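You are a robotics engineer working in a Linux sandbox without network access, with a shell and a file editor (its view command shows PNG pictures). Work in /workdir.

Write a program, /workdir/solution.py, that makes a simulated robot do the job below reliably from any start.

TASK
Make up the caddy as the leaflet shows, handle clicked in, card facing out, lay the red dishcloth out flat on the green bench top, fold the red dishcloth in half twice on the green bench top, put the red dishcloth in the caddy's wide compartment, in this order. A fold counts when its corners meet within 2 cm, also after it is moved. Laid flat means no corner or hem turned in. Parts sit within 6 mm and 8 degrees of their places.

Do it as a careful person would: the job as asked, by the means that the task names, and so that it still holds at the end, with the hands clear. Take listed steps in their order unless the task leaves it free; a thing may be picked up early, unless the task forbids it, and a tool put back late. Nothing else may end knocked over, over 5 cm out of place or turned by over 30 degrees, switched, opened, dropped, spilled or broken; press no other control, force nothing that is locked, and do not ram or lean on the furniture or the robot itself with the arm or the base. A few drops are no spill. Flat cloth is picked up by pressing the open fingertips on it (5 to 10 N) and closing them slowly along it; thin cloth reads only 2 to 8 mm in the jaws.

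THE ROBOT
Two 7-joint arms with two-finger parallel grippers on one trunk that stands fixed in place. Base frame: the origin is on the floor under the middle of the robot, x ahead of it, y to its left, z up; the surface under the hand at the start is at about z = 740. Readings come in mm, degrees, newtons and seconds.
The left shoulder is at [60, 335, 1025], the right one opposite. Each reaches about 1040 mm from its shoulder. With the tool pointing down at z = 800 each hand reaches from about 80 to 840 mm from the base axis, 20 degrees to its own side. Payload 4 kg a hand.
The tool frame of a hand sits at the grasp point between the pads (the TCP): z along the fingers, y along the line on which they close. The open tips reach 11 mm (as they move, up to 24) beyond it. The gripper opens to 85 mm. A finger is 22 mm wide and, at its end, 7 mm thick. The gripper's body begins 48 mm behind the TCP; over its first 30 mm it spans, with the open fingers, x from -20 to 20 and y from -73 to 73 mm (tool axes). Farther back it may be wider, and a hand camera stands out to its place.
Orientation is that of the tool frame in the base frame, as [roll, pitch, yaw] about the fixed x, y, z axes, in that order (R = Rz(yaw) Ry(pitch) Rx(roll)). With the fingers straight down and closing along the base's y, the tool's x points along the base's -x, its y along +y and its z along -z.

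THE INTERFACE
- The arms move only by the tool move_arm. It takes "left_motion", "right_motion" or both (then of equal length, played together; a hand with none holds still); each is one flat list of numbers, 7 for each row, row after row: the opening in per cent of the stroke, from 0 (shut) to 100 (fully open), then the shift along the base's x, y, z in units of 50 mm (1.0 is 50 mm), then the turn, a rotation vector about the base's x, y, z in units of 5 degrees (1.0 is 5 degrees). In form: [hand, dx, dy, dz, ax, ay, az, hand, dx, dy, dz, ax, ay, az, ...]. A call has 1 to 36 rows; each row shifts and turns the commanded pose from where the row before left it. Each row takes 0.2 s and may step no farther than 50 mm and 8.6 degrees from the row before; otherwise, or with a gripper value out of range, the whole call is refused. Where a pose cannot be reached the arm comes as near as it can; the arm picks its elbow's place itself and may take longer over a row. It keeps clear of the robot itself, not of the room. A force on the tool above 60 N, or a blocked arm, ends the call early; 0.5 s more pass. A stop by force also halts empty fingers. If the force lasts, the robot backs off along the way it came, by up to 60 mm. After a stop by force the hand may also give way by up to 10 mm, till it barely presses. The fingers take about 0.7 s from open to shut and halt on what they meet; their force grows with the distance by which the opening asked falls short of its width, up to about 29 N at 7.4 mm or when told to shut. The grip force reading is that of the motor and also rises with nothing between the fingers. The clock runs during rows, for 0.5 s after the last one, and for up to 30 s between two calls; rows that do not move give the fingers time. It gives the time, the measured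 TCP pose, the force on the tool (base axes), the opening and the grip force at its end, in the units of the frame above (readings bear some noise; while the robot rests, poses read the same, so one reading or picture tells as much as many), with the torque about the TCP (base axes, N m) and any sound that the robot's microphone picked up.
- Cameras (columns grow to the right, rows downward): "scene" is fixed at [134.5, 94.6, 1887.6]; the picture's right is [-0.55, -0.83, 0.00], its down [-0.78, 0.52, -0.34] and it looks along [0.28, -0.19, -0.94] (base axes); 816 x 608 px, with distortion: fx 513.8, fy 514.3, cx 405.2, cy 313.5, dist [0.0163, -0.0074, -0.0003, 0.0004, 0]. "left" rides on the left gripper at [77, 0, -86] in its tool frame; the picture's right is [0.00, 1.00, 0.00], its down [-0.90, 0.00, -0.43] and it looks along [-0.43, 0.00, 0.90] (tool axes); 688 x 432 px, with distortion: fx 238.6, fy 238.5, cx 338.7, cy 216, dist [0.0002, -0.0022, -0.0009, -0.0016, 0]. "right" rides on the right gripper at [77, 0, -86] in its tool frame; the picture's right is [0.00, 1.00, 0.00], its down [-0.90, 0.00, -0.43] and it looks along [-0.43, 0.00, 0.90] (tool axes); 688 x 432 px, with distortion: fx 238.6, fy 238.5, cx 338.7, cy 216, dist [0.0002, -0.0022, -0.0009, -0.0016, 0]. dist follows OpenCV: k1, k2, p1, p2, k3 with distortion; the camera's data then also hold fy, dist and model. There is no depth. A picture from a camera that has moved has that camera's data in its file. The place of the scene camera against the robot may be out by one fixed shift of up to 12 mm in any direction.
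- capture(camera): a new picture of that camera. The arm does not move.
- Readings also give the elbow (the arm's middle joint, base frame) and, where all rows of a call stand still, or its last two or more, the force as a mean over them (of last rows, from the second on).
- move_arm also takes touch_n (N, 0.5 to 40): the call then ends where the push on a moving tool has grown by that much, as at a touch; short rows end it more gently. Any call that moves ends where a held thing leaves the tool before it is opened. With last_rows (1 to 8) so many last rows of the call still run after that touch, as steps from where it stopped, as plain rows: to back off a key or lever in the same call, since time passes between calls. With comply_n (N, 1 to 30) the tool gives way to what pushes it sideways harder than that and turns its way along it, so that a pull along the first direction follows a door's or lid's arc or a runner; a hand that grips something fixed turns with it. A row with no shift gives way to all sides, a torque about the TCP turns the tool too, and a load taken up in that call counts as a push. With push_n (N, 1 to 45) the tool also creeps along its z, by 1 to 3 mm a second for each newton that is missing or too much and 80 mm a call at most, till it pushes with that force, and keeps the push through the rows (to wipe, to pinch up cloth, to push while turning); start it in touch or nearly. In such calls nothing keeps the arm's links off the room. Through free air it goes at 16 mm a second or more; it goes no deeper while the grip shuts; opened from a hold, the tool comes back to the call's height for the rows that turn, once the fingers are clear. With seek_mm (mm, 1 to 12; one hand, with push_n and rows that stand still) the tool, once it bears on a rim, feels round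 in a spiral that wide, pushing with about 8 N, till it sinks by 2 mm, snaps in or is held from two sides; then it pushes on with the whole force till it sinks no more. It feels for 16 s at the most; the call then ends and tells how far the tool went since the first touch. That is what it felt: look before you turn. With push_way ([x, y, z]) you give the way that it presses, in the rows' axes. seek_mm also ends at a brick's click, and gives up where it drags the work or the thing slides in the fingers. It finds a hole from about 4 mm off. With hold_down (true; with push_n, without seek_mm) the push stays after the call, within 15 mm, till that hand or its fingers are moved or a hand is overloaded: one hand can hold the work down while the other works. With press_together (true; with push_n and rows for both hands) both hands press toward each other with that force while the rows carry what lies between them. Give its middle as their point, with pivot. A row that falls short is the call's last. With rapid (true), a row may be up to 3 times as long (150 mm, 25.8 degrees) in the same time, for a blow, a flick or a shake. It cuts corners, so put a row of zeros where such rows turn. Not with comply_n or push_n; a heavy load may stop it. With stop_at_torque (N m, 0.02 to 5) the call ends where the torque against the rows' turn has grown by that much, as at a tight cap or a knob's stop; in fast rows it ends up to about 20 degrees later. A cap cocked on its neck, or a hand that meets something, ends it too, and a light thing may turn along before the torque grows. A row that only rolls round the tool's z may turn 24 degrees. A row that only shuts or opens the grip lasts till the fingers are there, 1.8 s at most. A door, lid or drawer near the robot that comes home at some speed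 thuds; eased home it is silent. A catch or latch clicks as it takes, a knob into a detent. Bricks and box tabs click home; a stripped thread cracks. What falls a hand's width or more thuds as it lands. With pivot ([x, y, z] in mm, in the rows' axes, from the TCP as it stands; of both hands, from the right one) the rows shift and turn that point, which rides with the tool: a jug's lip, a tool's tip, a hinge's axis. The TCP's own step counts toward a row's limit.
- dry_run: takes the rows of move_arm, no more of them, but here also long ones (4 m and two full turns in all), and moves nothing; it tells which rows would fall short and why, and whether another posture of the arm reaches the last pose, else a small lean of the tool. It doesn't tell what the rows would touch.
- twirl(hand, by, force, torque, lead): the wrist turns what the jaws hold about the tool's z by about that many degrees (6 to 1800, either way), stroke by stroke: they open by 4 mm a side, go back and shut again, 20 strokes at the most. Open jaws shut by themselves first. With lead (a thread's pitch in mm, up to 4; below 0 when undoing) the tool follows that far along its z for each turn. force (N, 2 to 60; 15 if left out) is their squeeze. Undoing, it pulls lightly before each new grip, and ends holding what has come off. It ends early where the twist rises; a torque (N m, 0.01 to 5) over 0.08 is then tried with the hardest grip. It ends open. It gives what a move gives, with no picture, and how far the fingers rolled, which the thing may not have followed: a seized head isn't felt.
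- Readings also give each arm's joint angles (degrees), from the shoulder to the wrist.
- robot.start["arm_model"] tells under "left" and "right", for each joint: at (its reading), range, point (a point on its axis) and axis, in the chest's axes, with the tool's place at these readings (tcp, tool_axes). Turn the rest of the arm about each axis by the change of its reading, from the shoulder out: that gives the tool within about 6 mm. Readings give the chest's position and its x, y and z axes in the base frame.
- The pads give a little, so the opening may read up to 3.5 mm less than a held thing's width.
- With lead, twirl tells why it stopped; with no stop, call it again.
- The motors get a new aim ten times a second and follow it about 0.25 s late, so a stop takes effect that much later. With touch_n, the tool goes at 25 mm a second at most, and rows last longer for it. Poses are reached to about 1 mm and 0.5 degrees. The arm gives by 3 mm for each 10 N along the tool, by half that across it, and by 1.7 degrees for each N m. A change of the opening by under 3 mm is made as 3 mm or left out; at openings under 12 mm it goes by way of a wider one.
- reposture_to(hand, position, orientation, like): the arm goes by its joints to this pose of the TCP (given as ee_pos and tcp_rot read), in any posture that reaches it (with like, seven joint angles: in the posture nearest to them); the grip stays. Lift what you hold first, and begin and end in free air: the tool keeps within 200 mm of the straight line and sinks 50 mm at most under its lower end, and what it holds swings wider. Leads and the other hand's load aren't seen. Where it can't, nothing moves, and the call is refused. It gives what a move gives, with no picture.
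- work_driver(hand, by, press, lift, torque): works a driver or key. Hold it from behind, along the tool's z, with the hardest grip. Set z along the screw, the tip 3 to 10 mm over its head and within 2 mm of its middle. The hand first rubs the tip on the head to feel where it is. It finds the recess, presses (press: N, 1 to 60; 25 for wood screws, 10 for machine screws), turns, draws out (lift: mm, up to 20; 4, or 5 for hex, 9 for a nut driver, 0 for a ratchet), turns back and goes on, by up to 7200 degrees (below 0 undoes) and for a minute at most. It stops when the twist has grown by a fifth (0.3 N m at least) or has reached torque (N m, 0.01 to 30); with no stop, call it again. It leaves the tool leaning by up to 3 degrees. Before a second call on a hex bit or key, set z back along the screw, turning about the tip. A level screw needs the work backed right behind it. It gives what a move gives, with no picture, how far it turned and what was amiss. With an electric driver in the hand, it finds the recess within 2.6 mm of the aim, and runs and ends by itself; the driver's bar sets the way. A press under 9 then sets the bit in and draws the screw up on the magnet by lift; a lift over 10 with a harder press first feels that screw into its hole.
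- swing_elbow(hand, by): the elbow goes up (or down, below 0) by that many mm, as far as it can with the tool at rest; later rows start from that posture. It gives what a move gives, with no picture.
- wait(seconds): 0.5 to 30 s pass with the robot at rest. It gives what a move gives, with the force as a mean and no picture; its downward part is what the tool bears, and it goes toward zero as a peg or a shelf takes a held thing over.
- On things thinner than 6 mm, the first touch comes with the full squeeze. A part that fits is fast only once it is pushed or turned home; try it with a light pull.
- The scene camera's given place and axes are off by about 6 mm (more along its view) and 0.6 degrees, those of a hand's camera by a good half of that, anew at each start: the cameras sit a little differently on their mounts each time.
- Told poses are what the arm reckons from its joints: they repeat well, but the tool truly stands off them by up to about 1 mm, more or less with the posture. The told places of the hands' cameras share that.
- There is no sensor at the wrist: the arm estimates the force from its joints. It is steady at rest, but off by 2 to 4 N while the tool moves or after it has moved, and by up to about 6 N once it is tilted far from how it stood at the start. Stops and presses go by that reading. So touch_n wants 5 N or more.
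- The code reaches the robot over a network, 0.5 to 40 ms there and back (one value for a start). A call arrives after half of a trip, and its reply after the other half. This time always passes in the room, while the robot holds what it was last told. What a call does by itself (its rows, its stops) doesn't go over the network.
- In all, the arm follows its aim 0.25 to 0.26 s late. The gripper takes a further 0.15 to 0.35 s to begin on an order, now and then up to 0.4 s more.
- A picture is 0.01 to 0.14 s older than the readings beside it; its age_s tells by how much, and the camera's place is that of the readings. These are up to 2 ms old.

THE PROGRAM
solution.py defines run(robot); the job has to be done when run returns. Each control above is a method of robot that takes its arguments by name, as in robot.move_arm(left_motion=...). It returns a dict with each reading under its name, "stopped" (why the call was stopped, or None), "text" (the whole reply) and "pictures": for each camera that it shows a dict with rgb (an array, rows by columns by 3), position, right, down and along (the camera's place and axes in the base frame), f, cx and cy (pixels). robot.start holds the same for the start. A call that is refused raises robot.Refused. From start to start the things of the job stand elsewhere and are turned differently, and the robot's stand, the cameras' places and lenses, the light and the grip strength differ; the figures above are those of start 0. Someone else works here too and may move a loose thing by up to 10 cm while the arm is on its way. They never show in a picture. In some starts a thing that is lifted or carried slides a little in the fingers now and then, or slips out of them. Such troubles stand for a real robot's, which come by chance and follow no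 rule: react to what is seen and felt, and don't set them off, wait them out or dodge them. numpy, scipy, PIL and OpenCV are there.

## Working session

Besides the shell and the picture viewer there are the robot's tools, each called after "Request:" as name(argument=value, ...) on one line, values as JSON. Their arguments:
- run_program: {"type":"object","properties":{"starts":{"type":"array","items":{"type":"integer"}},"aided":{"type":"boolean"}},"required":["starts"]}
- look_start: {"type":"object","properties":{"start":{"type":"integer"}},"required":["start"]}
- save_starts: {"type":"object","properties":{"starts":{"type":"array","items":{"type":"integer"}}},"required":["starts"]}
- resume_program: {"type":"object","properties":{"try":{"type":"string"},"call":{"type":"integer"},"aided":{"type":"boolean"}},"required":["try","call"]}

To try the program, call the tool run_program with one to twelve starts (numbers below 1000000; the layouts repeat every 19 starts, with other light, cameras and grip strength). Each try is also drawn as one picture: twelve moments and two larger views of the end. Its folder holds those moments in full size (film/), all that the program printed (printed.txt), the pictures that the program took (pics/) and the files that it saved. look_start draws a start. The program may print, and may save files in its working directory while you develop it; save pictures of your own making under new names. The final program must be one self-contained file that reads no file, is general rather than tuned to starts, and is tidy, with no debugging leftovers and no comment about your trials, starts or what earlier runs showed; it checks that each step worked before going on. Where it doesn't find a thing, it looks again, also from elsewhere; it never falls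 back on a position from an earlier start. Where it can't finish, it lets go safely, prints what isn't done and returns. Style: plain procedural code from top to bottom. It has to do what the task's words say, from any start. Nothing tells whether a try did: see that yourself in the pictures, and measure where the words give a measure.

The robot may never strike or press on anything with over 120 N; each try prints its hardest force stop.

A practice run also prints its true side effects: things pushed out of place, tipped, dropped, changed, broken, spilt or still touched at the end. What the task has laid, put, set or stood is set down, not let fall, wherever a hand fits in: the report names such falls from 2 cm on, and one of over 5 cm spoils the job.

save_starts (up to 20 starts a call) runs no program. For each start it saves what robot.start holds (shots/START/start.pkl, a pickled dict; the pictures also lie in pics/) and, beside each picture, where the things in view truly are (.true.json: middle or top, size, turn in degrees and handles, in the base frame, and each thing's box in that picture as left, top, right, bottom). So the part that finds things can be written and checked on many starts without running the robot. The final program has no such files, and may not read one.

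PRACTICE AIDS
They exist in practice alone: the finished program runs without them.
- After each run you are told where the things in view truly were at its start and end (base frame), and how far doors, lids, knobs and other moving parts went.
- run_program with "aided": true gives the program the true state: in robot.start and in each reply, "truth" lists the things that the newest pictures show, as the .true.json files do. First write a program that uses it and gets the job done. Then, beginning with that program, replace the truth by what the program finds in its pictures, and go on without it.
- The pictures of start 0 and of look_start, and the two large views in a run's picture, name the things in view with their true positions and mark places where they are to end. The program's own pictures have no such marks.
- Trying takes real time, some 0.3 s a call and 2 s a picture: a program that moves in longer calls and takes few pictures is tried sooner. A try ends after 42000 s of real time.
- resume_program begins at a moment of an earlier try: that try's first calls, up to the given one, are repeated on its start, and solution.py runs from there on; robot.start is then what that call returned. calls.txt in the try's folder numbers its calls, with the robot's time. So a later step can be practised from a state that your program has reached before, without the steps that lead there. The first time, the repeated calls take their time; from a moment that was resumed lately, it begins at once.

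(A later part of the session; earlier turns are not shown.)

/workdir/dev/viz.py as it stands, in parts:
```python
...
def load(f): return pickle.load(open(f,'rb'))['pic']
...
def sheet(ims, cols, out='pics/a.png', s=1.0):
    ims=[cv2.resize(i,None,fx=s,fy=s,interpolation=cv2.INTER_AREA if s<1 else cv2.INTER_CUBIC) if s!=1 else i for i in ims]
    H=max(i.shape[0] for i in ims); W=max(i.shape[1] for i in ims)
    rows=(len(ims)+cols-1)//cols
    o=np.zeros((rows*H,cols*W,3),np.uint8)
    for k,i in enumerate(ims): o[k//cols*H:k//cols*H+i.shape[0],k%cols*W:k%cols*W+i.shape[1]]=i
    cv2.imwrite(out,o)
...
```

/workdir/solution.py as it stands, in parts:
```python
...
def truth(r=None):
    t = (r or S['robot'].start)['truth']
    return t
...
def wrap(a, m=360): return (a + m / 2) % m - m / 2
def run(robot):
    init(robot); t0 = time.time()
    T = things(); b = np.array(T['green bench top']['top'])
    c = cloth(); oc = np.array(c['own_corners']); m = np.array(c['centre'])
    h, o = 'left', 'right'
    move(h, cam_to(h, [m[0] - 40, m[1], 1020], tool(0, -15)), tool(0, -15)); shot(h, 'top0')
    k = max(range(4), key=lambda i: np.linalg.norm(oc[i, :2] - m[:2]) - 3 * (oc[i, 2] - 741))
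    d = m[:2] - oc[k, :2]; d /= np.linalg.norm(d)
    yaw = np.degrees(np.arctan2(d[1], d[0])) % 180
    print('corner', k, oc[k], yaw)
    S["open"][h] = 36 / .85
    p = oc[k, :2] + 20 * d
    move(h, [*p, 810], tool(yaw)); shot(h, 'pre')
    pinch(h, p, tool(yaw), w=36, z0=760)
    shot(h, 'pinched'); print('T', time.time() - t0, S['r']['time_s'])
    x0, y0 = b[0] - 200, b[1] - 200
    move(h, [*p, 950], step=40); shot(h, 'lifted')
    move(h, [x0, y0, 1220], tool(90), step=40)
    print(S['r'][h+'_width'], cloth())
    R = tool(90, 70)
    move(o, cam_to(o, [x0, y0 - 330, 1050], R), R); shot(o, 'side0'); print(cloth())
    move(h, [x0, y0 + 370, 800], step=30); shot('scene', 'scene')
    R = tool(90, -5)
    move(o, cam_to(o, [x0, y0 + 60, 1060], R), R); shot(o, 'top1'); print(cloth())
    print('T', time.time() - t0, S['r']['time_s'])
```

View /workdir/pics/a.png

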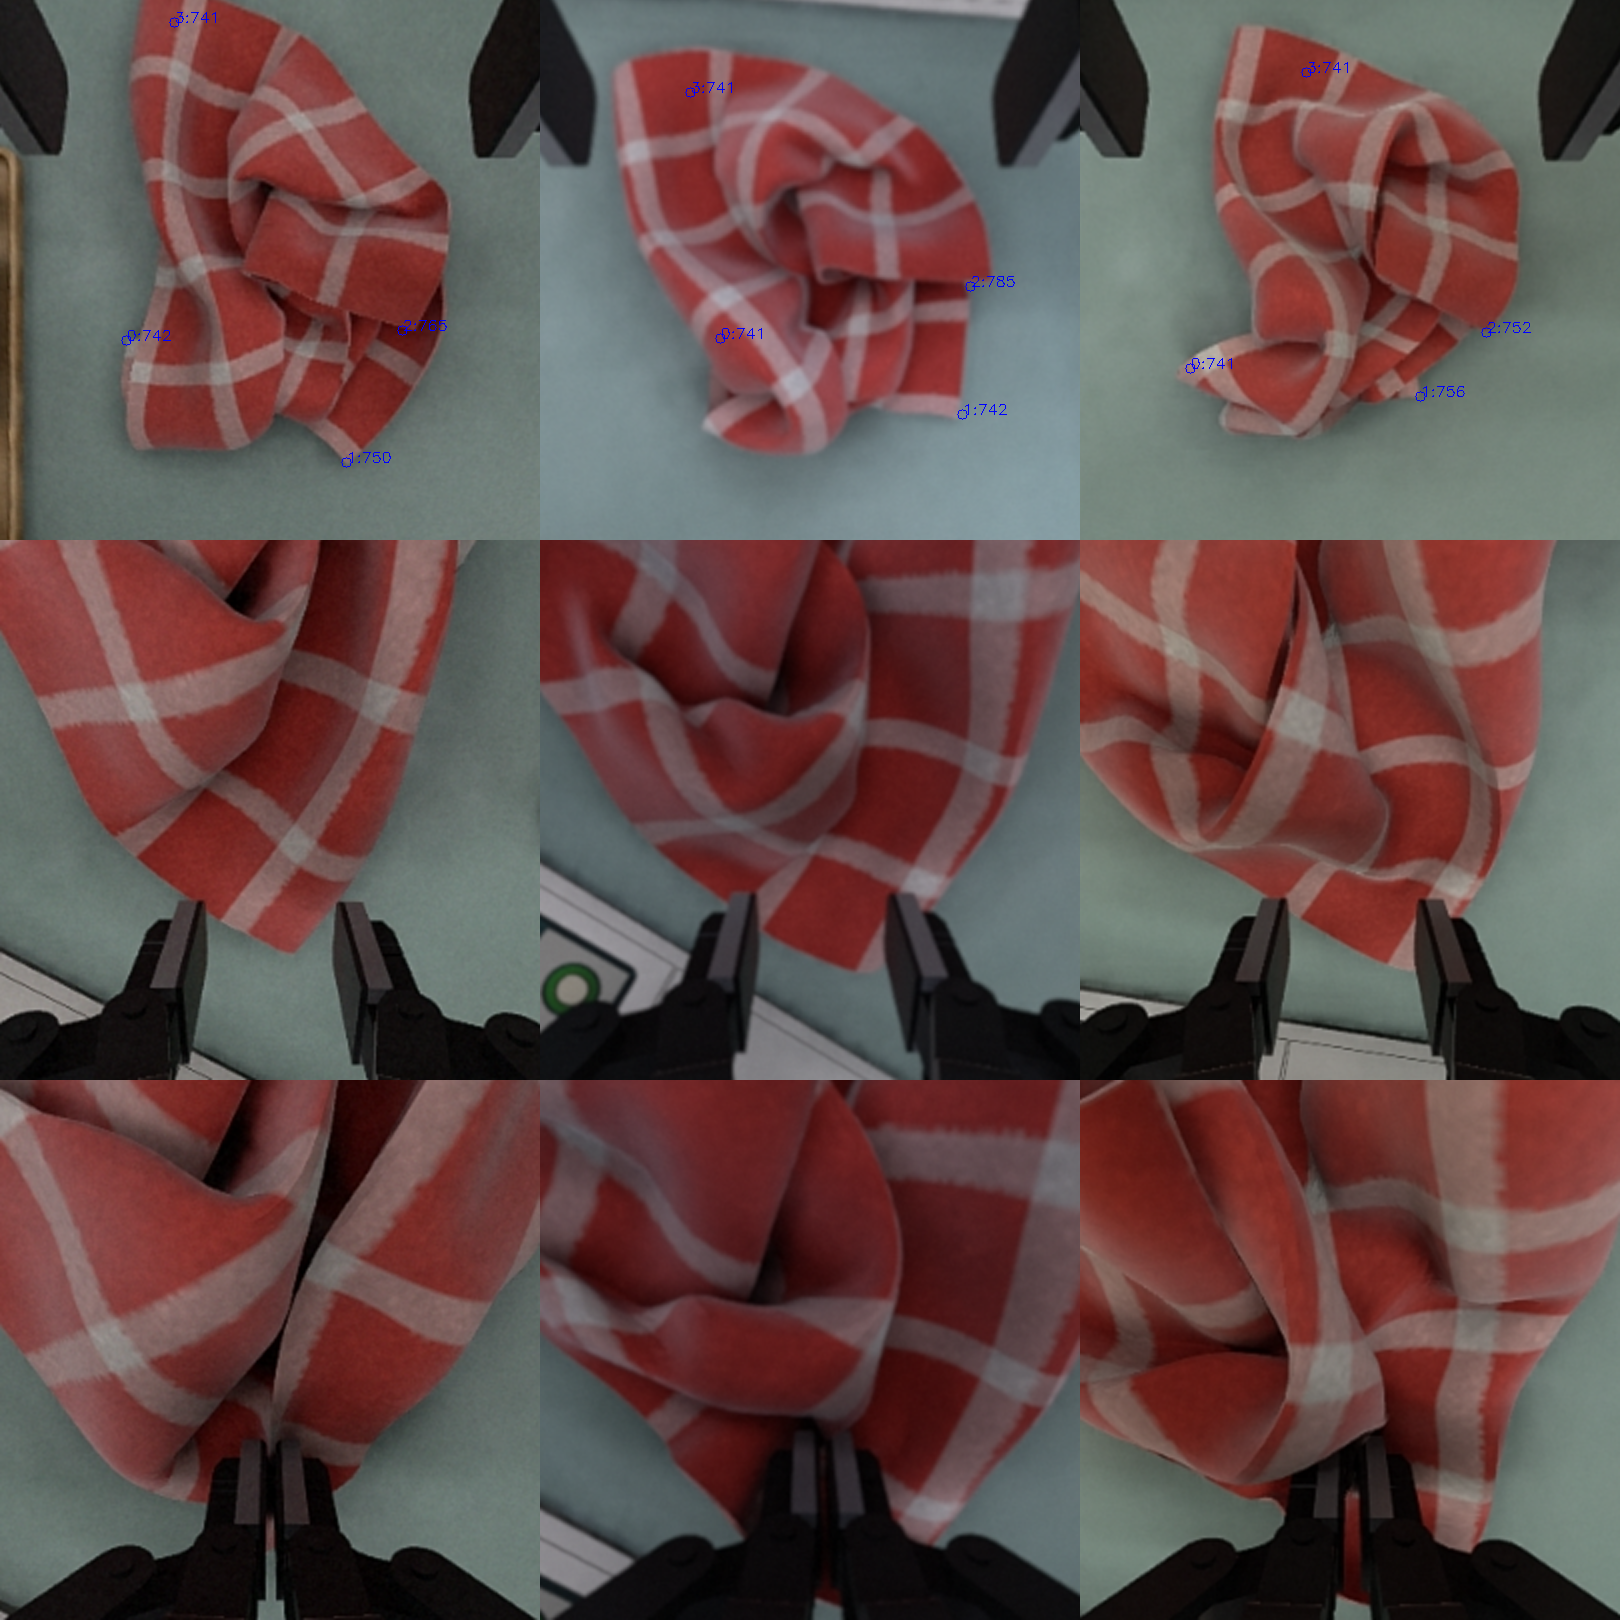

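```bash
cd /workdir; mkdir -p src
cat > src/a_head.py <<'EOF'
import cv2
import numpy as np
from scipy.optimize import least_squares
from scipy.spatial.transform import Rotation

HANDS = ("left", "right")
SHOULDER = {"left": np.array([60.0, 335.0, 1025.0]), "right": np.array([60.0, -335.0, 1025.0])}
CAMERA_IN_TOOL = np.array([77.0, 0.0, -86.0])
CAMERA_PITCH = 25.5
BENCH_Z = 740.0
TIP = 24.0

state = {}


class Trouble(Exception):
    """A step that cannot be completed."""
EOF
cat > src/b_motion.py <<'EOF'


# ---------------------------------------------------------------- geometry

def unit(v):
    v = np.asarray(v, float)
    return v / max(np.linalg.norm(v), 1e-9)


def heading(angle):
    return np.array([np.cos(np.radians(angle)), np.sin(np.radians(angle))])


def angle_of(v):
    return float(np.degrees(np.arctan2(v[1], v[0])))


def wrap(angle, period=360.0):
    return (angle + period / 2) % period - period / 2


def turn_matrix(vector):
    return Rotation.from_rotvec(vector, degrees=True).as_matrix()


def pose(xy, z, yaw, lean=(0.0, 0.0)):
    """A tool pose: place, yaw, and the lean of the fingers towards x and y in degrees."""
    return np.array([xy[0], xy[1], z, yaw, lean[0], lean[1]], float)


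def tool_axes(p):
    return turn_matrix([p[5], -p[4], 0]) @ turn_matrix([0, 0, p[3]]) @ np.diag([-1.0, 1.0, -1.0])


def shifted(p, dxy=(0.0, 0.0), dz=0.0):
    return p + np.array([dxy[0], dxy[1], dz, 0, 0, 0])


def at_height(p, z):
    return shifted(p, dz=z - p[2])


# ---------------------------------------------------------------- arms

def other(hand):
    return "right" if hand == "left" else "left"


def note(reply):
    """Keeps a reply's readings and follows each tool's yaw without wrapping it."""
    state["reply"] = reply
    for hand in HANDS:
        axes = Rotation.from_euler("xyz", reply[hand + "_tcp_rot"], degrees=True).as_matrix()
        lean = unit(axes[:2, 2]) * np.degrees(np.arccos(np.clip(-axes[2, 2], -1, 1)))
        upright = turn_matrix([-lean[1], lean[0], 0]) @ axes
        place = np.array(reply[hand + "_ee_pos"], float)
        expected = angle_of(place[:2] - SHOULDER[hand][:2]) - reply[hand + "_joint angles"][6]
        expected += 175 if hand == "left" else -175
        yaw = expected + wrap(angle_of(-upright[:2, 0]) - expected)
        state[hand] = pose(place, place[2], yaw, lean)
    return reply


def here(hand):
    return state[hand].copy()


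def width(hand):
    return state["reply"][hand + "_width"]


def force(hand):
    return np.array(state["reply"][hand + "_wrist_force"], float)


def row(hand, start, end, opening=None):
    turn = Rotation.from_matrix(tool_axes(end) @ tool_axes(start).T).as_rotvec(degrees=True)
    opening = state["opening"][hand] if opening is None else opening
    return [min(100.0, opening / 0.85), *((end - start)[:3] / 50), *(turn / 5)]


def play(rows, **options):
    """Plays rows for one or both hands, up to the first stop."""
    count = len(next(iter(rows.values())))
    calls = -(-count // 36)
    for part in np.array_split(np.arange(count), calls):
        motion = {hand + "_motion": [float(v) for i in part for v in rows[hand][i]] for hand in rows}
        reply = note(state["robot"].move_arm(**motion, **options))
        if reply["stopped"]:
            break
    return reply


def move_both(paths, speed=220.0, turn=40.0, **options):
    """Moves the hands through equally long lists of poses, in step, at mm/s and degrees/s."""
    rows = {hand: [] for hand in paths}
    last = {hand: here(hand) for hand in paths}
    for leg in zip(*paths.values()):
        ends = dict(zip(paths, leg))
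        seconds = max(max(np.linalg.norm((ends[h] - last[h])[:3]) / speed,
                          np.linalg.norm((ends[h] - last[h])[3:]) / turn) for h in paths)
        count = max(1, int(np.ceil(seconds / 0.2)))
        for hand in paths:
            steps = np.linspace(last[hand], ends[hand], count + 1)
            rows[hand] += [row(hand, a, b) for a, b in zip(steps, steps[1:])]
        last = ends
    return play(rows, **options)


def move(hand, *poses, **options):
    return move_both({hand: poses}, **options)


def set_opening(hand, opening):
    """The opening that the hand's next rows ask for."""
    state["opening"][hand] = opening


def grip(hands, opening, rows=1, **options):
    """Brings the fingers to an opening, evenly over so many rows."""
    hands = [hands] if isinstance(hands, str) else hands
    plan = {}
    for hand in hands:
        plan[hand] = [row(hand, here(hand), here(hand), w) for w in np.linspace(width(hand), opening, rows + 1)[1:]]
        set_opening(hand, opening)
    return play(plan, **options)


def yaw_range(hand, xy):
    """The yaws that the last joint allows with the tool over a place."""
    middle = angle_of(np.asarray(xy[:2]) - SHOULDER[hand][:2]) + (170 if hand == "left" else -168)
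    return middle - 158, middle + 158


def nearest_yaw(hand, xy, yaw, period=180.0, near=None):
    """Of the yaws that differ by the period, the allowed one nearest to the present one."""
    low, high = yaw_range(hand, xy)
    near = here(hand)[3] if near is None else near
    choices = [yaw + period * k for k in range(-5, 6)]
    return min(choices, key=lambda y: abs(y - near) + 100 * max(0, low - y, y - high))


def stretch_of(hand, p):
    """Distance from shoulder to wrist; the arm is straight at 735 mm."""
    return np.linalg.norm(p[:3] - 310 * tool_axes(p)[:, 2] - SHOULDER[hand])


def within_reach(hand, p, limit=690.0):
    """The pose, leaned away from the shoulder as far as the reach needs."""
    away = unit(p[:2] - SHOULDER[hand][:2])
    p = p.copy()
    for _ in range(30):
        if stretch_of(hand, p) <= limit:
            break
        p[4:] += 2 * away
    return p
EOF
cat > src/c_camera.py <<'EOF'


# ---------------------------------------------------------------- cameras

def take(camera):
    return note(state["robot"].capture(camera=camera))["pictures"][camera]


def camera_frame(picture):
    return np.asarray(picture["position"], float), np.stack([picture[k] for k in ("right", "down", "along")], 1)


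def project(picture, points, frame=None):
    """Pixels of points in the base frame; what lies behind the camera falls far outside."""
    place, axes = frame or camera_frame(picture)
    local = (np.asarray(points, float) - place) @ axes
    depth = np.maximum(local[..., 2], 1e-3)
    x, y = np.clip(local[..., 0] / depth, -3, 3), np.clip(local[..., 1] / depth, -3, 3)
    k1, k2, p1, p2, k3 = picture["dist"]
    r2 = np.minimum(x * x + y * y, 4.0)
    gain = 1 + r2 * (k1 + r2 * (k2 + r2 * k3))
    u = picture["cx"] + picture["f"] * (x * gain + 2 * p1 * x * y + p2 * (r2 + 2 * x * x))
    v = picture["cy"] + picture["fy"] * (y * gain + p1 * (r2 + 2 * y * y) + 2 * p2 * x * y)
    return np.stack([u, v], -1)


def plan_view(picture, image, middle, half, z, step=1.0):
    """An image laid onto a level plane; rows run along y and columns along x."""
    ticks = np.arange(-half, half + step / 2, step)
    x, y = np.meshgrid(middle[0] + ticks, middle[1] + ticks)
    uv = project(picture, np.stack([x, y, np.full_like(x, z)], -1)).astype(np.float32)
    return cv2.remap(image, uv[..., 0], uv[..., 1], cv2.INTER_LINEAR)


def view_pose(target, height, yaw, pitch=12.0):
    """The tool pose that shows a place on the bench in the free part of the hand's picture."""
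    p = pose((0, 0), 0, yaw, heading(yaw) * (pitch - CAMERA_PITCH))
    camera = np.append(target[:2] - heading(yaw) * height * np.tan(np.radians(pitch - 14)), BENCH_Z + height)
    p[:3] = camera - tool_axes(p) @ CAMERA_IN_TOOL
    return p
EOF
cat > src/f_cloth.py <<'EOF'


# ---------------------------------------------------------------- seeing the cloth

def disc(radius):
    return cv2.getStructuringElement(cv2.MORPH_ELLIPSE, (2 * radius + 1, 2 * radius + 1))


def cloth_mask(picture):
    """The pixels of the cloth: its red checks and the pale stripes among them."""
    rgb = cv2.GaussianBlur(picture["rgb"].astype(np.float32), (0, 0), 0.8) + 4
    redness = np.log(rgb[..., 0] / rgb[..., 1])
    blueness = np.log(rgb[..., 2] / rgb[..., 1])
    bench = (redness < -0.03) & (redness > -0.4) & (rgb[..., 1] > 60)
    bench_red, bench_blue = (np.median(c[bench]) if bench.any() else 0.0 for c in (redness, blueness))
    redness, blueness = redness - bench_red, blueness - bench_blue
    red = (redness > 0.6) & (blueness > -0.2 * redness + 0.02) & (rgb[..., 0] > 50)
    red = cv2.morphologyEx(red.astype(np.uint8), cv2.MORPH_OPEN, disc(1))
    pale = (redness > 0.19) & (blueness > -0.08) & (rgb[..., 0] > 60)
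    mask = (red > 0) | (pale & (cv2.dilate(red, disc(12)) > 0))
    mask = cv2.morphologyEx(mask.astype(np.uint8), cv2.MORPH_CLOSE, disc(3))
    return cv2.morphologyEx(mask, cv2.MORPH_OPEN, disc(1))


def cloth_outline(picture, middle, half=300, z=BENCH_Z + 1):
    """The cloth's outline on the bench as points about 1 mm apart, anticlockwise."""
    plan = plan_view(picture, cloth_mask(picture) * np.uint8(255), middle, half, z)
    found = cv2.findContours((plan > 127).astype(np.uint8), cv2.RETR_EXTERNAL, cv2.CHAIN_APPROX_NONE)[0]
    if not found or max(map(cv2.contourArea, found)) < 1500:
        return None
    points = max(found, key=cv2.contourArea)[::-1, 0].astype(float) + np.asarray(middle[:2]) - half
    length = np.append(0, np.cumsum(np.linalg.norm(np.diff(points, axis=0), axis=1)))
    return np.stack([np.interp(np.arange(0, length[-1]), length, c) for c in points.T], 1)


def fit_line(points):
    middle = points.mean(0)
    way = np.linalg.svd(points - middle)[2][0]
    return middle, way * np.sign(way @ (points[-1] - points[0]))


def corner_at(outline, index):
    """The corner at a point of the outline: its tip, the ways and straight lengths of its two edges."""
    sides = [outline[(index + sign * np.arange(260)) % len(outline)] for sign in (1, -1)]
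    (a, way_a), (b, way_b) = (fit_line(side[6:36]) for side in sides)
    angle = np.degrees(np.arccos(np.clip(way_a @ way_b, -1, 1)))
    tip = outline[index]
    if 30 < angle < 150:
        tip = a + way_a * np.linalg.solve(np.stack([way_a, -way_b], 1), b - a)[0]
    lengths = []
    for side in sides:
        length = 20
        while length < 250:
            middle, way = fit_line(side[4:length + 10])
            if np.abs((side[4:length + 10] - middle) @ [-way[1], way[0]]).max() > 2.5 + length / 60:
                break
            length += 10
        lengths.append(length)
    return {"tip": tip, "ways": [way_a, way_b], "lengths": lengths, "angle": angle, "sides": sides,
            "inward": unit(way_a + way_b), "blunt": np.linalg.norm(tip - outline[index])}


def trailing_corner(outline, way):
    """The sharpest point near the outline's far end along a way."""
    reach = outline @ way
    before, after = np.roll(outline, 18, 0) - outline, np.roll(outline, -18, 0) - outline
    sharp = np.sum(before * after, 1) / (np.linalg.norm(before, axis=1) * np.linalg.norm(after, axis=1) + 1e-6)
    convex = after[:, 0] * before[:, 1] - after[:, 1] * before[:, 0] > 0
    return corner_at(outline, int(np.argmax(reach + 30 * np.where(convex, sharp, -1))))


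# ---------------------------------------------------------------- handling the cloth

def pinch(spots, opening=30.0):
    """Presses the open fingertips on the cloth at the given poses and closes them along it."""
    for hand in spots:
        set_opening(hand, opening)
    move_both({h: [at_height(p, max(830, min(here(h)[2] - 60, 880))), at_height(p, BENCH_Z + TIP + 6)]
               for h, p in spots.items()})
    for hand in spots:
        move(hand, shifted(here(hand), dz=-12), speed=12, touch_n=5)
    grip(list(spots), 0, rows=8, push_n=7)
    grip(list(spots), 0, rows=2)
    print("pinch", [(h, here(h), width(h), force(h)) for h in spots])


def let_go(hands, opening=30.0):
    grip(hands, opening, rows=4)
    move_both({h: [shifted(here(h), dz=70)] for h in hands}, speed=150)
EOF
cat > dev/devwrap.py <<'EOF'


# ======== dev ========
import time as _time, pickle as _pickle, builtins as _b, sys as _sys
np.set_printoptions(precision=1, suppress=True, linewidth=220)
_log = open("log.txt", "w")
def print(*a, **k):
    _b.print("[%d %.1f]" % (_N[0], state.get("reply", {}).get("time_s", 0)), *a, file=_log); _log.flush()
_N = [0]; _REC = []
class _Proxy:
    def __init__(s, r): s.r = r; s.start = r.start; s.Refused = r.Refused; s.truth = {t["name"]: t for t in r.start.get("truth", [])}
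    def __getattr__(s, name):
        f = getattr(s.r, name)
        def call(**kw):
            out = f(**kw); _N[0] += 1
            for t in out.get("truth", []) or []: s.truth[t["name"]] = t
            rec = {k: v for k, v in out.items() if k not in ("pictures",)}
            rec.update(call=name, n=_N[0], kw=kw, wall=_time.time(), who=[fr.f_code.co_name for fr in _frames()])
            if name == "capture":
                p = dict(out["pictures"][kw["camera"]]); cv2.imwrite("p%03d.png" % _N[0], np.ascontiguousarray(p.pop("rgb")[:, :, ::-1])); rec["pic"] = p
            with open("rec.pkl", "ab") as fh: _pickle.dump(rec, fh)
            if out.get("stopped") and "as was asked" not in out["stopped"]: print("STOP", out["stopped"][:110])
            return out
        return call
def _frames():
    f = _sys._getframe(2); o = []
    while f and len(o) < 7: o.append(f); f = f.f_back
    return o
def T(name): return state["robot"].truth.get(name)
def TC():
    c = T("red dishcloth")
    if c:
        oc = np.array(c["own_corners"]); print("   cloth", oc.astype(int).tolist(), "sides", np.linalg.norm(oc - np.roll(oc, -1, 0), axis=1).round(), "open", c["lies_open"], "top", c["top_z"])
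def dev_init(robot):
    state.update(robot=robot, opening={h: (robot.start[h + "_width"] if robot.start[h + "_grasp_force"] < 8 else 0) for h in HANDS}); note(robot.start)
def run(robot):
    import traceback
    try: dev_main(_Proxy(robot))
    except Exception: print(traceback.format_exc()); _b.print("EXC", traceback.format_exc()[-300:])
EOF
cat > dev/build.py <<'EOF'
import sys, glob
src = ''.join(open(f).read() for f in sorted(glob.glob('/workdir/src/*.py')))
if len(sys.argv) > 1:
    src = src.replace('def run(robot):', 'def real_run(robot):') + open('/workdir/dev/devwrap.py').read() + open(sys.argv[1]).read()
compile(src, 'solution.py', 'exec')
open('/workdir/solution.py', 'w').write(src)
EOF
cat >> dev/viz.py <<'EOF'
def recs(run):
    o = []
    with open(run + '/rec.pkl', 'rb') as f:
        while True:
            try: r = pickle.load(f)
            except EOFError: break
            if 'pic' in r: r['file'] = run + '/p%03d.png' % r['n']
            o.append(r)
    return o
def pic(r):
    p = dict(r['pic']); p['rgb'] = np.ascontiguousarray(cv2.imread(r['file'])[:, :, ::-1]); return p
def shots(run): return [r for r in recs(run) if 'pic' in r]
def tr(r, name): return next((t for t in r.get('truth', []) if t['name'] == name), None)
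def label(im, s): cv2.putText(im, s, (4, 18), 0, .6, (0, 0, 0), 3); cv2.putText(im, s, (4, 18), 0, .6, (0, 255, 255), 1); return im
def lib():
    g = {}; exec(''.join(open(f).read() for f in sorted(glob.glob('/workdir/src/*.py'))), g)
    import types; m = types.ModuleType('m'); m.__dict__.update(g); return m
EOF
cat > dev/e5.py <<'EOF'
def dev_main(robot):
    dev_init(robot)
    b = np.array(T("green bench top")["top"]); c = T("red dishcloth")
    zone = b[:2] + [-210, -30]
    print(here("left"), here("right"))
    # 1: left takes the heap
    m = np.array(c["centre"][:2])
    pinch({"left": pose(m, 0, 0)}, 40)
    def trail(hand, tip_at, way, length):
        yaw = here(hand)[3]
        top = within_reach(hand, pose(tip_at - 30 * way, BENCH_Z + TIP + length + 10, yaw))
        o = other(hand)
        oy = nearest_yaw(o, tip_at, angle_of(way) + (-60 if o == "right" else 60), 360)
        move(hand, shifted(here(hand), dz=150), top)
        end = pose(tip_at + way * (length + 10), BENCH_Z + 110, yaw)
        set_opening(o, 85)
        v = view_pose(tip_at + 40 * way, 260, oy)
        move(hand, within_reach(hand, end), speed=170)
        move(o, v)
        p = take(o); TC()
        ol = cloth_outline(p, tip_at)
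        k = trailing_corner(ol, -way)
        print("corner", k["tip"], k["angle"], k["lengths"], k["blunt"], k["inward"])
        return k
    k = trail("left", zone + [0, -90], np.array([0, 1.]), 260)
    s = k["tip"] + 18 * k["inward"]
    pinch({"right": pose(s, 0, nearest_yaw("right", s, angle_of(k["inward"])))}, 26)
    take("right")
    grip("left", 40, 2)
    move("left", pose(zone + [0, 280], 1050, 0))
    k = trail("right", zone + [0, 120], np.array([0, -1.]), 340)
    i = int(np.argmax(k["lengths"])); w = k["ways"][i]; n = k["ways"][1 - i]; n = unit(n - (n @ w) * w)
    d = np.clip(k["lengths"][i] - 15, 50, 100)
    s = k["tip"] + d * w + 13 * n
    pinch({"left": pose(s, 0, nearest_yaw("left", s, angle_of(w)))}, 24)
    take("left")
    span = np.hypot(250 - 26, 250 - 13 - d) - 12
    hl, hr = here("left"), here("right")
    mid = zone + [60, 0]
    P = lambda x, z: {"left": pose([x, mid[1] + span / 2], z, hl[3]), "right": pose([x, mid[1] - span / 2], z, hr[3])}
    legs = [P(mid[0] + 40, 1010), P(mid[0] - 200, 790)]
    move_both({h: [shifted(here(h), dz=60), legs[0][h]] for h in HANDS}); print(force("left"), force("right")); take("scene"); TC()
    move_both({h: [legs[1][h]] for h in HANDS}, speed=170)
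    grip("left", 40, 2)
    set_opening("left", 85)
    move("left", shifted(here("left"), dz=100), view_pose(mid + [-50, 30], 300, 20))
    p = take("left"); TC()
    k = trailing_corner(cloth_outline(p, mid), np.array([1., 0]))
    print("corner", k["tip"], k["angle"], k["lengths"], k["blunt"], k["inward"])
    s = k["tip"] + 18 * k["inward"]
    pinch({"left": pose(s, 0, nearest_yaw("left", s, angle_of(k["inward"])))}, 26)
    span = 250 - 30
    hl, hr = here("left"), here("right")
    legs = [P(mid[0] + 60, 1030), P(mid[0] - 200, 790), P(mid[0] - 215, 768)]
    move_both({h: [shifted(here(h), dz=80), legs[0][h]] for h in HANDS}); print(force("left"), force("right")); take("scene"); TC()
    move_both({h: [legs[1][h], legs[2][h]] for h in HANDS}, speed=170)
    let_go(HANDS)
    set_opening("left", 85)
    move_both({"right": [pose([400, -350], 1000, here("right")[3])], "left": [view_pose(mid + [-90, 0], 340, nearest_yaw("left", mid, 0))]})
    take("left"); TC()
EOF
python3 dev/build.py dev/e5.py
```

```text
(no output)
```

Request:
run_program(starts=[1,6,11,16], aided=true)

```text
start 1: the program ran to its end; ended at 18 s after 8 calls; force stops 0; side effects: dishcloth is still touched; picture: runs/007_start1/film.png
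truly, at the start (base frame, mm): teal caddy middle [415.0, -329.0, 760.0], turned -100.0 degrees; white caddy insert middle [430.0, 270.0, 771.0], turned 0.0 degrees; dish gel bottle middle [329.0, 342.0, 810.0], turned -90.0 degrees; scouring powder tub middle [330.0, 270.0, 796.0], turned -90.0 degrees; pot brush middle [330.0, 198.0, 790.0], turned -90.0 degrees; combo price card middle [262.0, 320.0, 773.0], turned -90.0 degrees; green scouring pad middle [262.0, 208.0, 771.0], turned -90.0 degrees; teal caddy handle middle [495.0, 271.0, 811.0], turned 0.0 degrees; red dishcloth middle [467.0, 36.0, 757.0], its own corners [[432.0, 108.0, 742.0], [371.0, -2.0, 750.0], [437.0, -30.0, 765.0], [591.0, 84.0, 741.0]], 32% lying open; green bench top top [620.0, -35.0, 740.0], turned 90.0 degrees; caddy's wide compartment top [395.0, -377.0, 744.0], turned -100.0 degrees; caddy leaflet middle [739.0, -46.0, 873.0], turned -105.0 degrees; caddy parts tray middle [380.0, 270.0, 755.0], turned -90.0 degrees
truly, at the end (base frame, mm): teal caddy middle [415.0, -329.0, 760.0], turned -100.0 degrees; white caddy insert middle [430.0, 270.0, 771.0], turned 0.0 degrees; dish gel bottle middle [329.0, 342.0, 810.0], turned -90.0 degrees; scouring powder tub middle [330.0, 270.0, 796.0], turned -90.0 degrees; pot brush middle [330.0, 198.0, 790.0], turned -90.0 degrees; combo price card middle [262.0, 320.0, 773.0], turned -90.0 degrees; green scouring pad middle [262.0, 208.0, 771.0], turned -90.0 degrees; teal caddy handle middle [495.0, 271.0, 811.0], turned 0.0 degrees; red dishcloth middle [415.0, -5.0, 764.0], its own corners [[465.0, -16.0, 741.0], [431.0, -3.0, 741.0], [363.0, 141.0, 793.0], [412.0, -68.0, 741.0]], 29% lying open; green bench top top [620.0, -35.0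, 740.0], turned 90.0 degrees; caddy's wide compartment top [395.0, -377.0, 744.0], turned -100.0 degrees; caddy parts tray middle [380.0, 270.0, 755.0], turned -90.0 degrees; caddy leaflet middle [739.0, -46.0, 873.0], turned -105.0 degrees; yellow t-shirt middle [748.0, 360.0, 772.0], its own corners (two of the hem, then the upper outer ends) [[669.0, 355.0, 741.0], [741.0, 363.0, 741.0], [797.0, 261.0, 741.0], [693.0, 437.0, 741.0]], the middle of its top edge [832.0, 337.0, 745.0], 20% lying open
EXC amera))["pictures"][camera]
           ~~~~^^^^^^^^^^^^^^^^^^^^^^^^^^^^^^^^^^^^^^^
  File "solution.py", line 70, in note
    axes = Rotation.from_euler("xyz", reply[hand + "_tcp_rot"], degrees=True).as_matrix()
                                      ~~~~~^^^^^^^^^^^^^^^^^^^
KeyError: 'left_tcp_rot'

start 6: the program ran to its end; ended at 21 s after 9 calls; force stops 0; side effects: dishcloth is still touched; picture: runs/007_start6/film.png
truly, at the start (base frame, mm): teal caddy middle [437.0, -378.0, 760.0], turned -128.0 degrees; white caddy insert middle [452.0, 388.0, 771.0], turned -4.0 degrees; dish gel bottle middle [357.0, 467.0, 810.0], turned -94.0 degrees; scouring powder tub middle [352.0, 395.0, 796.0], turned -94.0 degrees; pot brush middle [347.0, 323.0, 790.0], turned -94.0 degrees; combo price card middle [289.0, 450.0, 773.0], turned -94.0 degrees; green scouring pad middle [280.0, 338.0, 771.0], turned -94.0 degrees; teal caddy handle middle [517.0, 383.0, 811.0], turned -4.0 degrees; red dishcloth middle [434.0, 63.0, 759.0], its own corners [[385.0, 143.0, 741.0], [371.0, 28.0, 756.0], [403.0, -5.0, 752.0], [533.0, 85.0, 741.0]], 27% lying open; green bench top top [620.0, 65.0, 740.0], turned 90.0 degrees; caddy's wide compartment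 top [397.0, -410.0, 744.0], turned -128.0 degrees; caddy leaflet middle [694.0, 124.0, 873.0], turned -89.0 degrees; caddy parts tray middle [402.0, 391.0, 755.0], turned -94.0 degrees
truly, at the end (base frame, mm): teal caddy middle [437.0, -378.0, 760.0], turned -128.0 degrees; white caddy insert middle [452.0, 388.0, 771.0], turned -4.0 degrees; dish gel bottle middle [357.0, 467.0, 810.0], turned -94.0 degrees; scouring powder tub middle [352.0, 395.0, 796.0], turned -94.0 degrees; pot brush middle [347.0, 323.0, 790.0], turned -94.0 degrees; combo price card middle [289.0, 450.0, 773.0], turned -94.0 degrees; green scouring pad middle [280.0, 338.0, 771.0], turned -94.0 degrees; teal caddy handle middle [517.0, 383.0, 811.0], turned -4.0 degrees; red dishcloth middle [407.0, 184.0, 787.0], its own corners [[337.0, 177.0, 741.0], [444.0, 47.0, 744.0], [381.0, 169.0, 796.0], [445.0, 194.0, 741.0]], 28% lying open; green bench top top [620.0, 65.0, 740.0], turned 90.0 degrees; caddy's wide compartment top [397.0, -410.0, 744.0], turned -128.0 degrees; caddy parts tray middle [402.0, 391.0, 755.0], turned -94.0 degrees; caddy leaflet middle [694.0, 124.0, 873.0], turned -89.0 degrees; yellow t-shirt middle [748.0, 460.0, 772.0], its own corners (two of the hem, then the upper outer ends) [[669.0, 455.0, 741.0], [741.0, 463.0, 741.0], [797.0, 361.0, 741.0], [693.0, 537.0, 741.0]], the middle of its top edge [832.0, 437.0, 745.0], 20% lying open
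EXC amera))["pictures"][camera]
           ~~~~^^^^^^^^^^^^^^^^^^^^^^^^^^^^^^^^^^^^^^^
  File "solution.py", line 70, in note
    axes = Rotation.from_euler("xyz", reply[hand + "_tcp_rot"], degrees=True).as_matrix()
                                      ~~~~~^^^^^^^^^^^^^^^^^^^
KeyError: 'left_tcp_rot'

start 11: the program ran to its end; ended at 18 s after 9 calls; force stops 0; side effects: dishcloth is still touched; picture: runs/007_start11/film.png
truly, at the start (base frame, mm): teal caddy middle [415.0, -249.0, 760.0], turned 99.0 degrees; white caddy insert middle [442.0, 445.0, 771.0], turned -4.0 degrees; dish gel bottle middle [348.0, 524.0, 810.0], turned -94.0 degrees; scouring powder tub middle [342.0, 452.0, 796.0], turned -94.0 degrees; pot brush middle [337.0, 380.0, 790.0], turned -94.0 degrees; combo price card middle [279.0, 507.0, 773.0], turned -94.0 degrees; green scouring pad middle [270.0, 395.0, 771.0], turned -94.0 degrees; teal caddy handle middle [507.0, 441.0, 811.0], turned -4.0 degrees; red dishcloth middle [465.0, 91.0, 758.0], its own corners [[431.0, 136.0, 741.0], [393.0, 15.0, 742.0], [457.0, 11.0, 785.0], [554.0, 151.0, 741.0]], 30% lying open; green bench top top [620.0, 115.0, 740.0], turned 90.0 degrees; caddy's wide compartment top [419.0, -198.0, 744.0], turned 99.0 degrees; caddy leaflet middle [706.0, 162.0, 873.0], turned -95.0 degrees; caddy parts tray middle [392.0, 449.0, 755.0], turned -94.0 degrees
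truly, at the end (base frame, mm): teal caddy middle [415.0, -249.0, 760.0], turned 99.0 degrees; white caddy insert middle [442.0, 445.0, 771.0], turned -4.0 degrees; dish gel bottle middle [348.0, 524.0, 810.0], turned -94.0 degrees; scouring powder tub middle [342.0, 452.0, 796.0], turned -94.0 degrees; pot brush middle [337.0, 380.0, 790.0], turned -94.0 degrees; combo price card middle [279.0, 507.0, 773.0], turned -94.0 degrees; green scouring pad middle [270.0, 395.0, 771.0], turned -94.0 degrees; teal caddy handle middle [507.0, 441.0, 811.0], turned -4.0 degrees; red dishcloth middle [410.0, 245.0, 788.0], its own corners [[370.0, 183.0, 743.0], [411.0, 127.0, 743.0], [399.0, 236.0, 777.0], [430.0, 222.0, 741.0]], 23% lying open; green bench top top [620.0, 115.0, 740.0], turned 90.0 degrees; caddy's wide compartment top [419.0, -198.0, 744.0], turned 99.0 degrees; caddy parts tray middle [392.0, 449.0, 755.0], turned -94.0 degrees; caddy leaflet middle [706.0, 162.0, 873.0], turned -95.0 degrees; yellow t-shirt middle [748.0, 510.0, 772.0], its own corners (two of the hem, then the upper outer ends) [[669.0, 505.0, 741.0], [741.0, 513.0, 741.0], [797.0, 411.0, 741.0], [693.0, 587.0, 741.0]], the middle of its top edge [832.0, 487.0, 745.0], 20% lying open
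EXC amera))["pictures"][camera]
           ~~~~^^^^^^^^^^^^^^^^^^^^^^^^^^^^^^^^^^^^^^^
  File "solution.py", line 70, in note
    axes = Rotation.from_euler("xyz", reply[hand + "_tcp_rot"], degrees=True).as_matrix()
                                      ~~~~~^^^^^^^^^^^^^^^^^^^
KeyError: 'left_tcp_rot'

start 16: the program ran to its end; ended at 16 s after 9 calls; force stops 0; side effects: dishcloth is still touched; picture: runs/007_start16/film.png
truly, at the start (base frame, mm): teal caddy middle [463.0, -302.0, 760.0], turned 116.0 degrees; white caddy insert middle [448.0, 264.0, 771.0], turned -6.0 degrees; dish gel bottle middle [356.0, 346.0, 810.0], turned -96.0 degrees; scouring powder tub middle [348.0, 274.0, 796.0], turned -96.0 degrees; pot brush middle [341.0, 203.0, 790.0], turned -96.0 degrees; combo price card middle [287.0, 331.0, 773.0], turned -96.0 degrees; green scouring pad middle [274.0, 220.0, 771.0], turned -96.0 degrees; teal caddy handle middle [512.0, 257.0, 811.0], turned -6.0 degrees; red dishcloth middle [478.0, -44.0, 761.0], its own corners [[448.0, 7.0, 742.0], [398.0, -116.0, 769.0], [455.0, -143.0, 782.0], [570.0, 7.0, 741.0]], 30% lying open; green bench top top [620.0, -35.0, 740.0], turned 90.0 degrees; caddy's wide compartment top [451.0, -252.0, 744.0], turned 116.0 degrees; caddy parts tray middle [398.0, 269.0, 755.0], turned -96.0 degrees
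truly, at the end (base frame, mm): teal caddy middle [463.0, -302.0, 760.0], turned 116.0 degrees; white caddy insert middle [448.0, 264.0, 771.0], turned -6.0 degrees; dish gel bottle middle [356.0, 346.0, 810.0], turned -96.0 degrees; scouring powder tub middle [348.0, 274.0, 796.0], turned -96.0 degrees; pot brush middle [341.0, 203.0, 790.0], turned -96.0 degrees; combo price card middle [287.0, 331.0, 773.0], turned -96.0 degrees; green scouring pad middle [274.0, 220.0, 771.0], turned -96.0 degrees; teal caddy handle middle [512.0, 257.0, 811.0], turned -6.0 degrees; red dishcloth middle [408.0, 91.0, 786.0], its own corners [[339.0, 99.0, 751.0], [368.0, -10.0, 745.0], [409.0, 3.0, 743.0], [423.0, 46.0, 741.0]], 22% lying open; green bench top top [620.0, -35.0, 740.0], turned 90.0 degrees; caddy's wide compartment top [451.0, -252.0, 744.0], turned 116.0 degrees; caddy parts tray middle [398.0, 269.0, 755.0], turned -96.0 degrees; caddy leaflet middle [815.0, -28.0, 873.0], turned -95.0 degrees; yellow t-shirt middle [748.0, 360.0, 772.0], its own corners (two of the hem, then the upper outer ends) [[669.0, 355.0, 741.0], [741.0, 363.0, 741.0], [797.0, 261.0, 741.0], [693.0, 437.0, 741.0]], the middle of its top edge [832.0, 337.0, 745.0], 20% lying open
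EXC amera))["pictures"][camera]
           ~~~~^^^^^^^^^^^^^^^^^^^^^^^^^^^^^^^^^^^^^^^
  File "solution.py", line 70, in note
    axes = Rotation.from_euler("xyz", reply[hand + "_tcp_rot"], degrees=True).as_matrix()
                                      ~~~~~^^^^^^^^^^^^^^^^^^^
KeyError: 'left_tcp_rot'
```

```bash
cd /workdir; for r in runs/007*; do echo $r; cut -c1-200 $r/log.txt; done; python3 -c "
from dev.viz import *
ims=[]
for r in sorted(glob.glob('runs/007*')):
    s=[x for x in shots(r) if x['kw']['camera']!='scene']
    for i in (0,2,4,5):
        ims.append(label(bgr(pic(s[i]))[:330,140:540].copy(),r[5:]+' %d'%s[i]['n']) if i<len(s) else np.zeros((10,10,3),np.uint8))
sheet(ims,4)
"
```

```text
runs/007_start1
[0 0.0] [ 539.5   66.5 1063.6    0.    -0.     0. ] [ 503.8 -447.3 1012.2    0.2    0.    -0. ]
[4 9.6] pinch [('left', array([468.1,  33.2, 769.7,  -0.3,   0.3,  -0.1]), 7.2, array([-1.8,  1.2,  0.6]))]
[8 0.0] Traceback (most recent call last):
  File "solution.py", line 340, in run
    try: dev_main(_Proxy(robot))
         ~~~~~~~~^^^^^^^^^^^^^^^
  File "solution.py", line 366, in dev_main
    k = trail("left", zone + [0, -90], np.array([0, 1.]), 260)
  File "solution.py", line 361, in trail
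    p = take(o); TC()
  File "solution.py", line 179, in take
    return note(state["robot"].capture(camera=camera))["pictures"][camera]
           ~~~~^^^^^^^^^^^^^^^^^^^^^^^^^^^^^^^^^^^^^^^
  File "solution.py", line 70, in note
    axes = Rotation.from_euler("xyz", reply[hand + "_tcp_rot"], degrees=True).as_matrix()
                                      ~~~~~^^^^^^^^^^^^^^^^^^^
KeyError: 'left_tcp_rot'

runs/007_start11
[0 0.0] [ 428.3  167.2 1076.5    0.1    0.    -0.1] [ 436.2 -145.6 1086.9 -360.    -0.    -0. ]
[4 9.3] pinch [('left', array([465.3,  90.9, 768.9,  -0.3,   0.1,  -0.2]), 3.6, array([ 0.1, -1.7,  1.2]))]
[9 0.0] Traceback (most recent call last):
  File "solution.py", line 340, in run
    try: dev_main(_Proxy(robot))
         ~~~~~~~~^^^^^^^^^^^^^^^
  File "solution.py", line 366, in dev_main
    k = trail("left", zone + [0, -90], np.array([0, 1.]), 260)
  File "solution.py", line 361, in trail
    p = take(o); TC()
  File "solution.py", line 179, in take
    return note(state["robot"].capture(camera=camera))["pictures"][camera]
           ~~~~^^^^^^^^^^^^^^^^^^^^^^^^^^^^^^^^^^^^^^^
  File "solution.py", line 70, in note
    axes = Rotation.from_euler("xyz", reply[hand + "_tcp_rot"], degrees=True).as_matrix()
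                                      ~~~~~^^^^^^^^^^^^^^^^^^^
KeyError: 'left_tcp_rot'

runs/007_start16
[0 0.0] [ 447.5  105.1 1091.4    0.     0.    -0. ] [ 466.7 -278.4 1021.8 -359.8    0.1   -0.1]
[4 7.6] pinch [('left', array([479. , -45.4, 767.6,  -0.3,   0.4,  -0.3]), 2.9, array([ 0.7, -0.2,  6.1]))]
[9 0.0] Traceback (most recent call last):
  File "solution.py", line 340, in run
    try: dev_main(_Proxy(robot))
         ~~~~~~~~^^^^^^^^^^^^^^^
  File "solution.py", line 366, in dev_main
    k = trail("left", zone + [0, -90], np.array([0, 1.]), 260)
  File "solution.py", line 361, in trail
    p = take(o); TC()
  File "solution.py", line 179, in take
    return note(state["robot"].capture(camera=camera))["pictures"][camera]
           ~~~~^^^^^^^^^^^^^^^^^^^^^^^^^^^^^^^^^^^^^^^
  File "solution.py", line 70, in note
    axes = Rotation.from_euler("xyz", reply[hand + "_tcp_rot"], degrees=True).as_matrix()
                                      ~~~~~^^^^^^^^^^^^^^^^^^^
KeyError: 'left_tcp_rot'

runs/007_start6
[0 0.0] [ 442.6  124.9 1055.9    0.1   -0.     0. ] [ 478.7 -257.6 1050.1 -360.     0.1   -0.1]
[4 13.1] pinch [('left', array([436.4,  63.4, 770.7,  -0.2,   0.2,  -0.1]), 3.2, array([-0.7, -1.2,  1. ]))]
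[9 0.0] Traceback (most recent call last):
  File "solution.py", line 340, in run
    try: dev_main(_Proxy(robot))
         ~~~~~~~~^^^^^^^^^^^^^^^
  File "solution.py", line 366, in dev_main
    k = trail("left", zone + [0, -90], np.array([0, 1.]), 260)
  File "solution.py", line 361, in trail
    p = take(o); TC()
  File "solution.py", line 179, in take
    return note(state["robot"].capture(camera=camera))["pictures"][camera]
           ~~~~^^^^^^^^^^^^^^^^^^^^^^^^^^^^^^^^^^^^^^^
  File "solution.py", line 70, in note
    axes = Rotation.from_euler("xyz", reply[hand + "_tcp_rot"], degrees=True).as_matrix()
                                      ~~~~~^^^^^^^^^^^^^^^^^^^
KeyError: 'left_tcp_rot'
```

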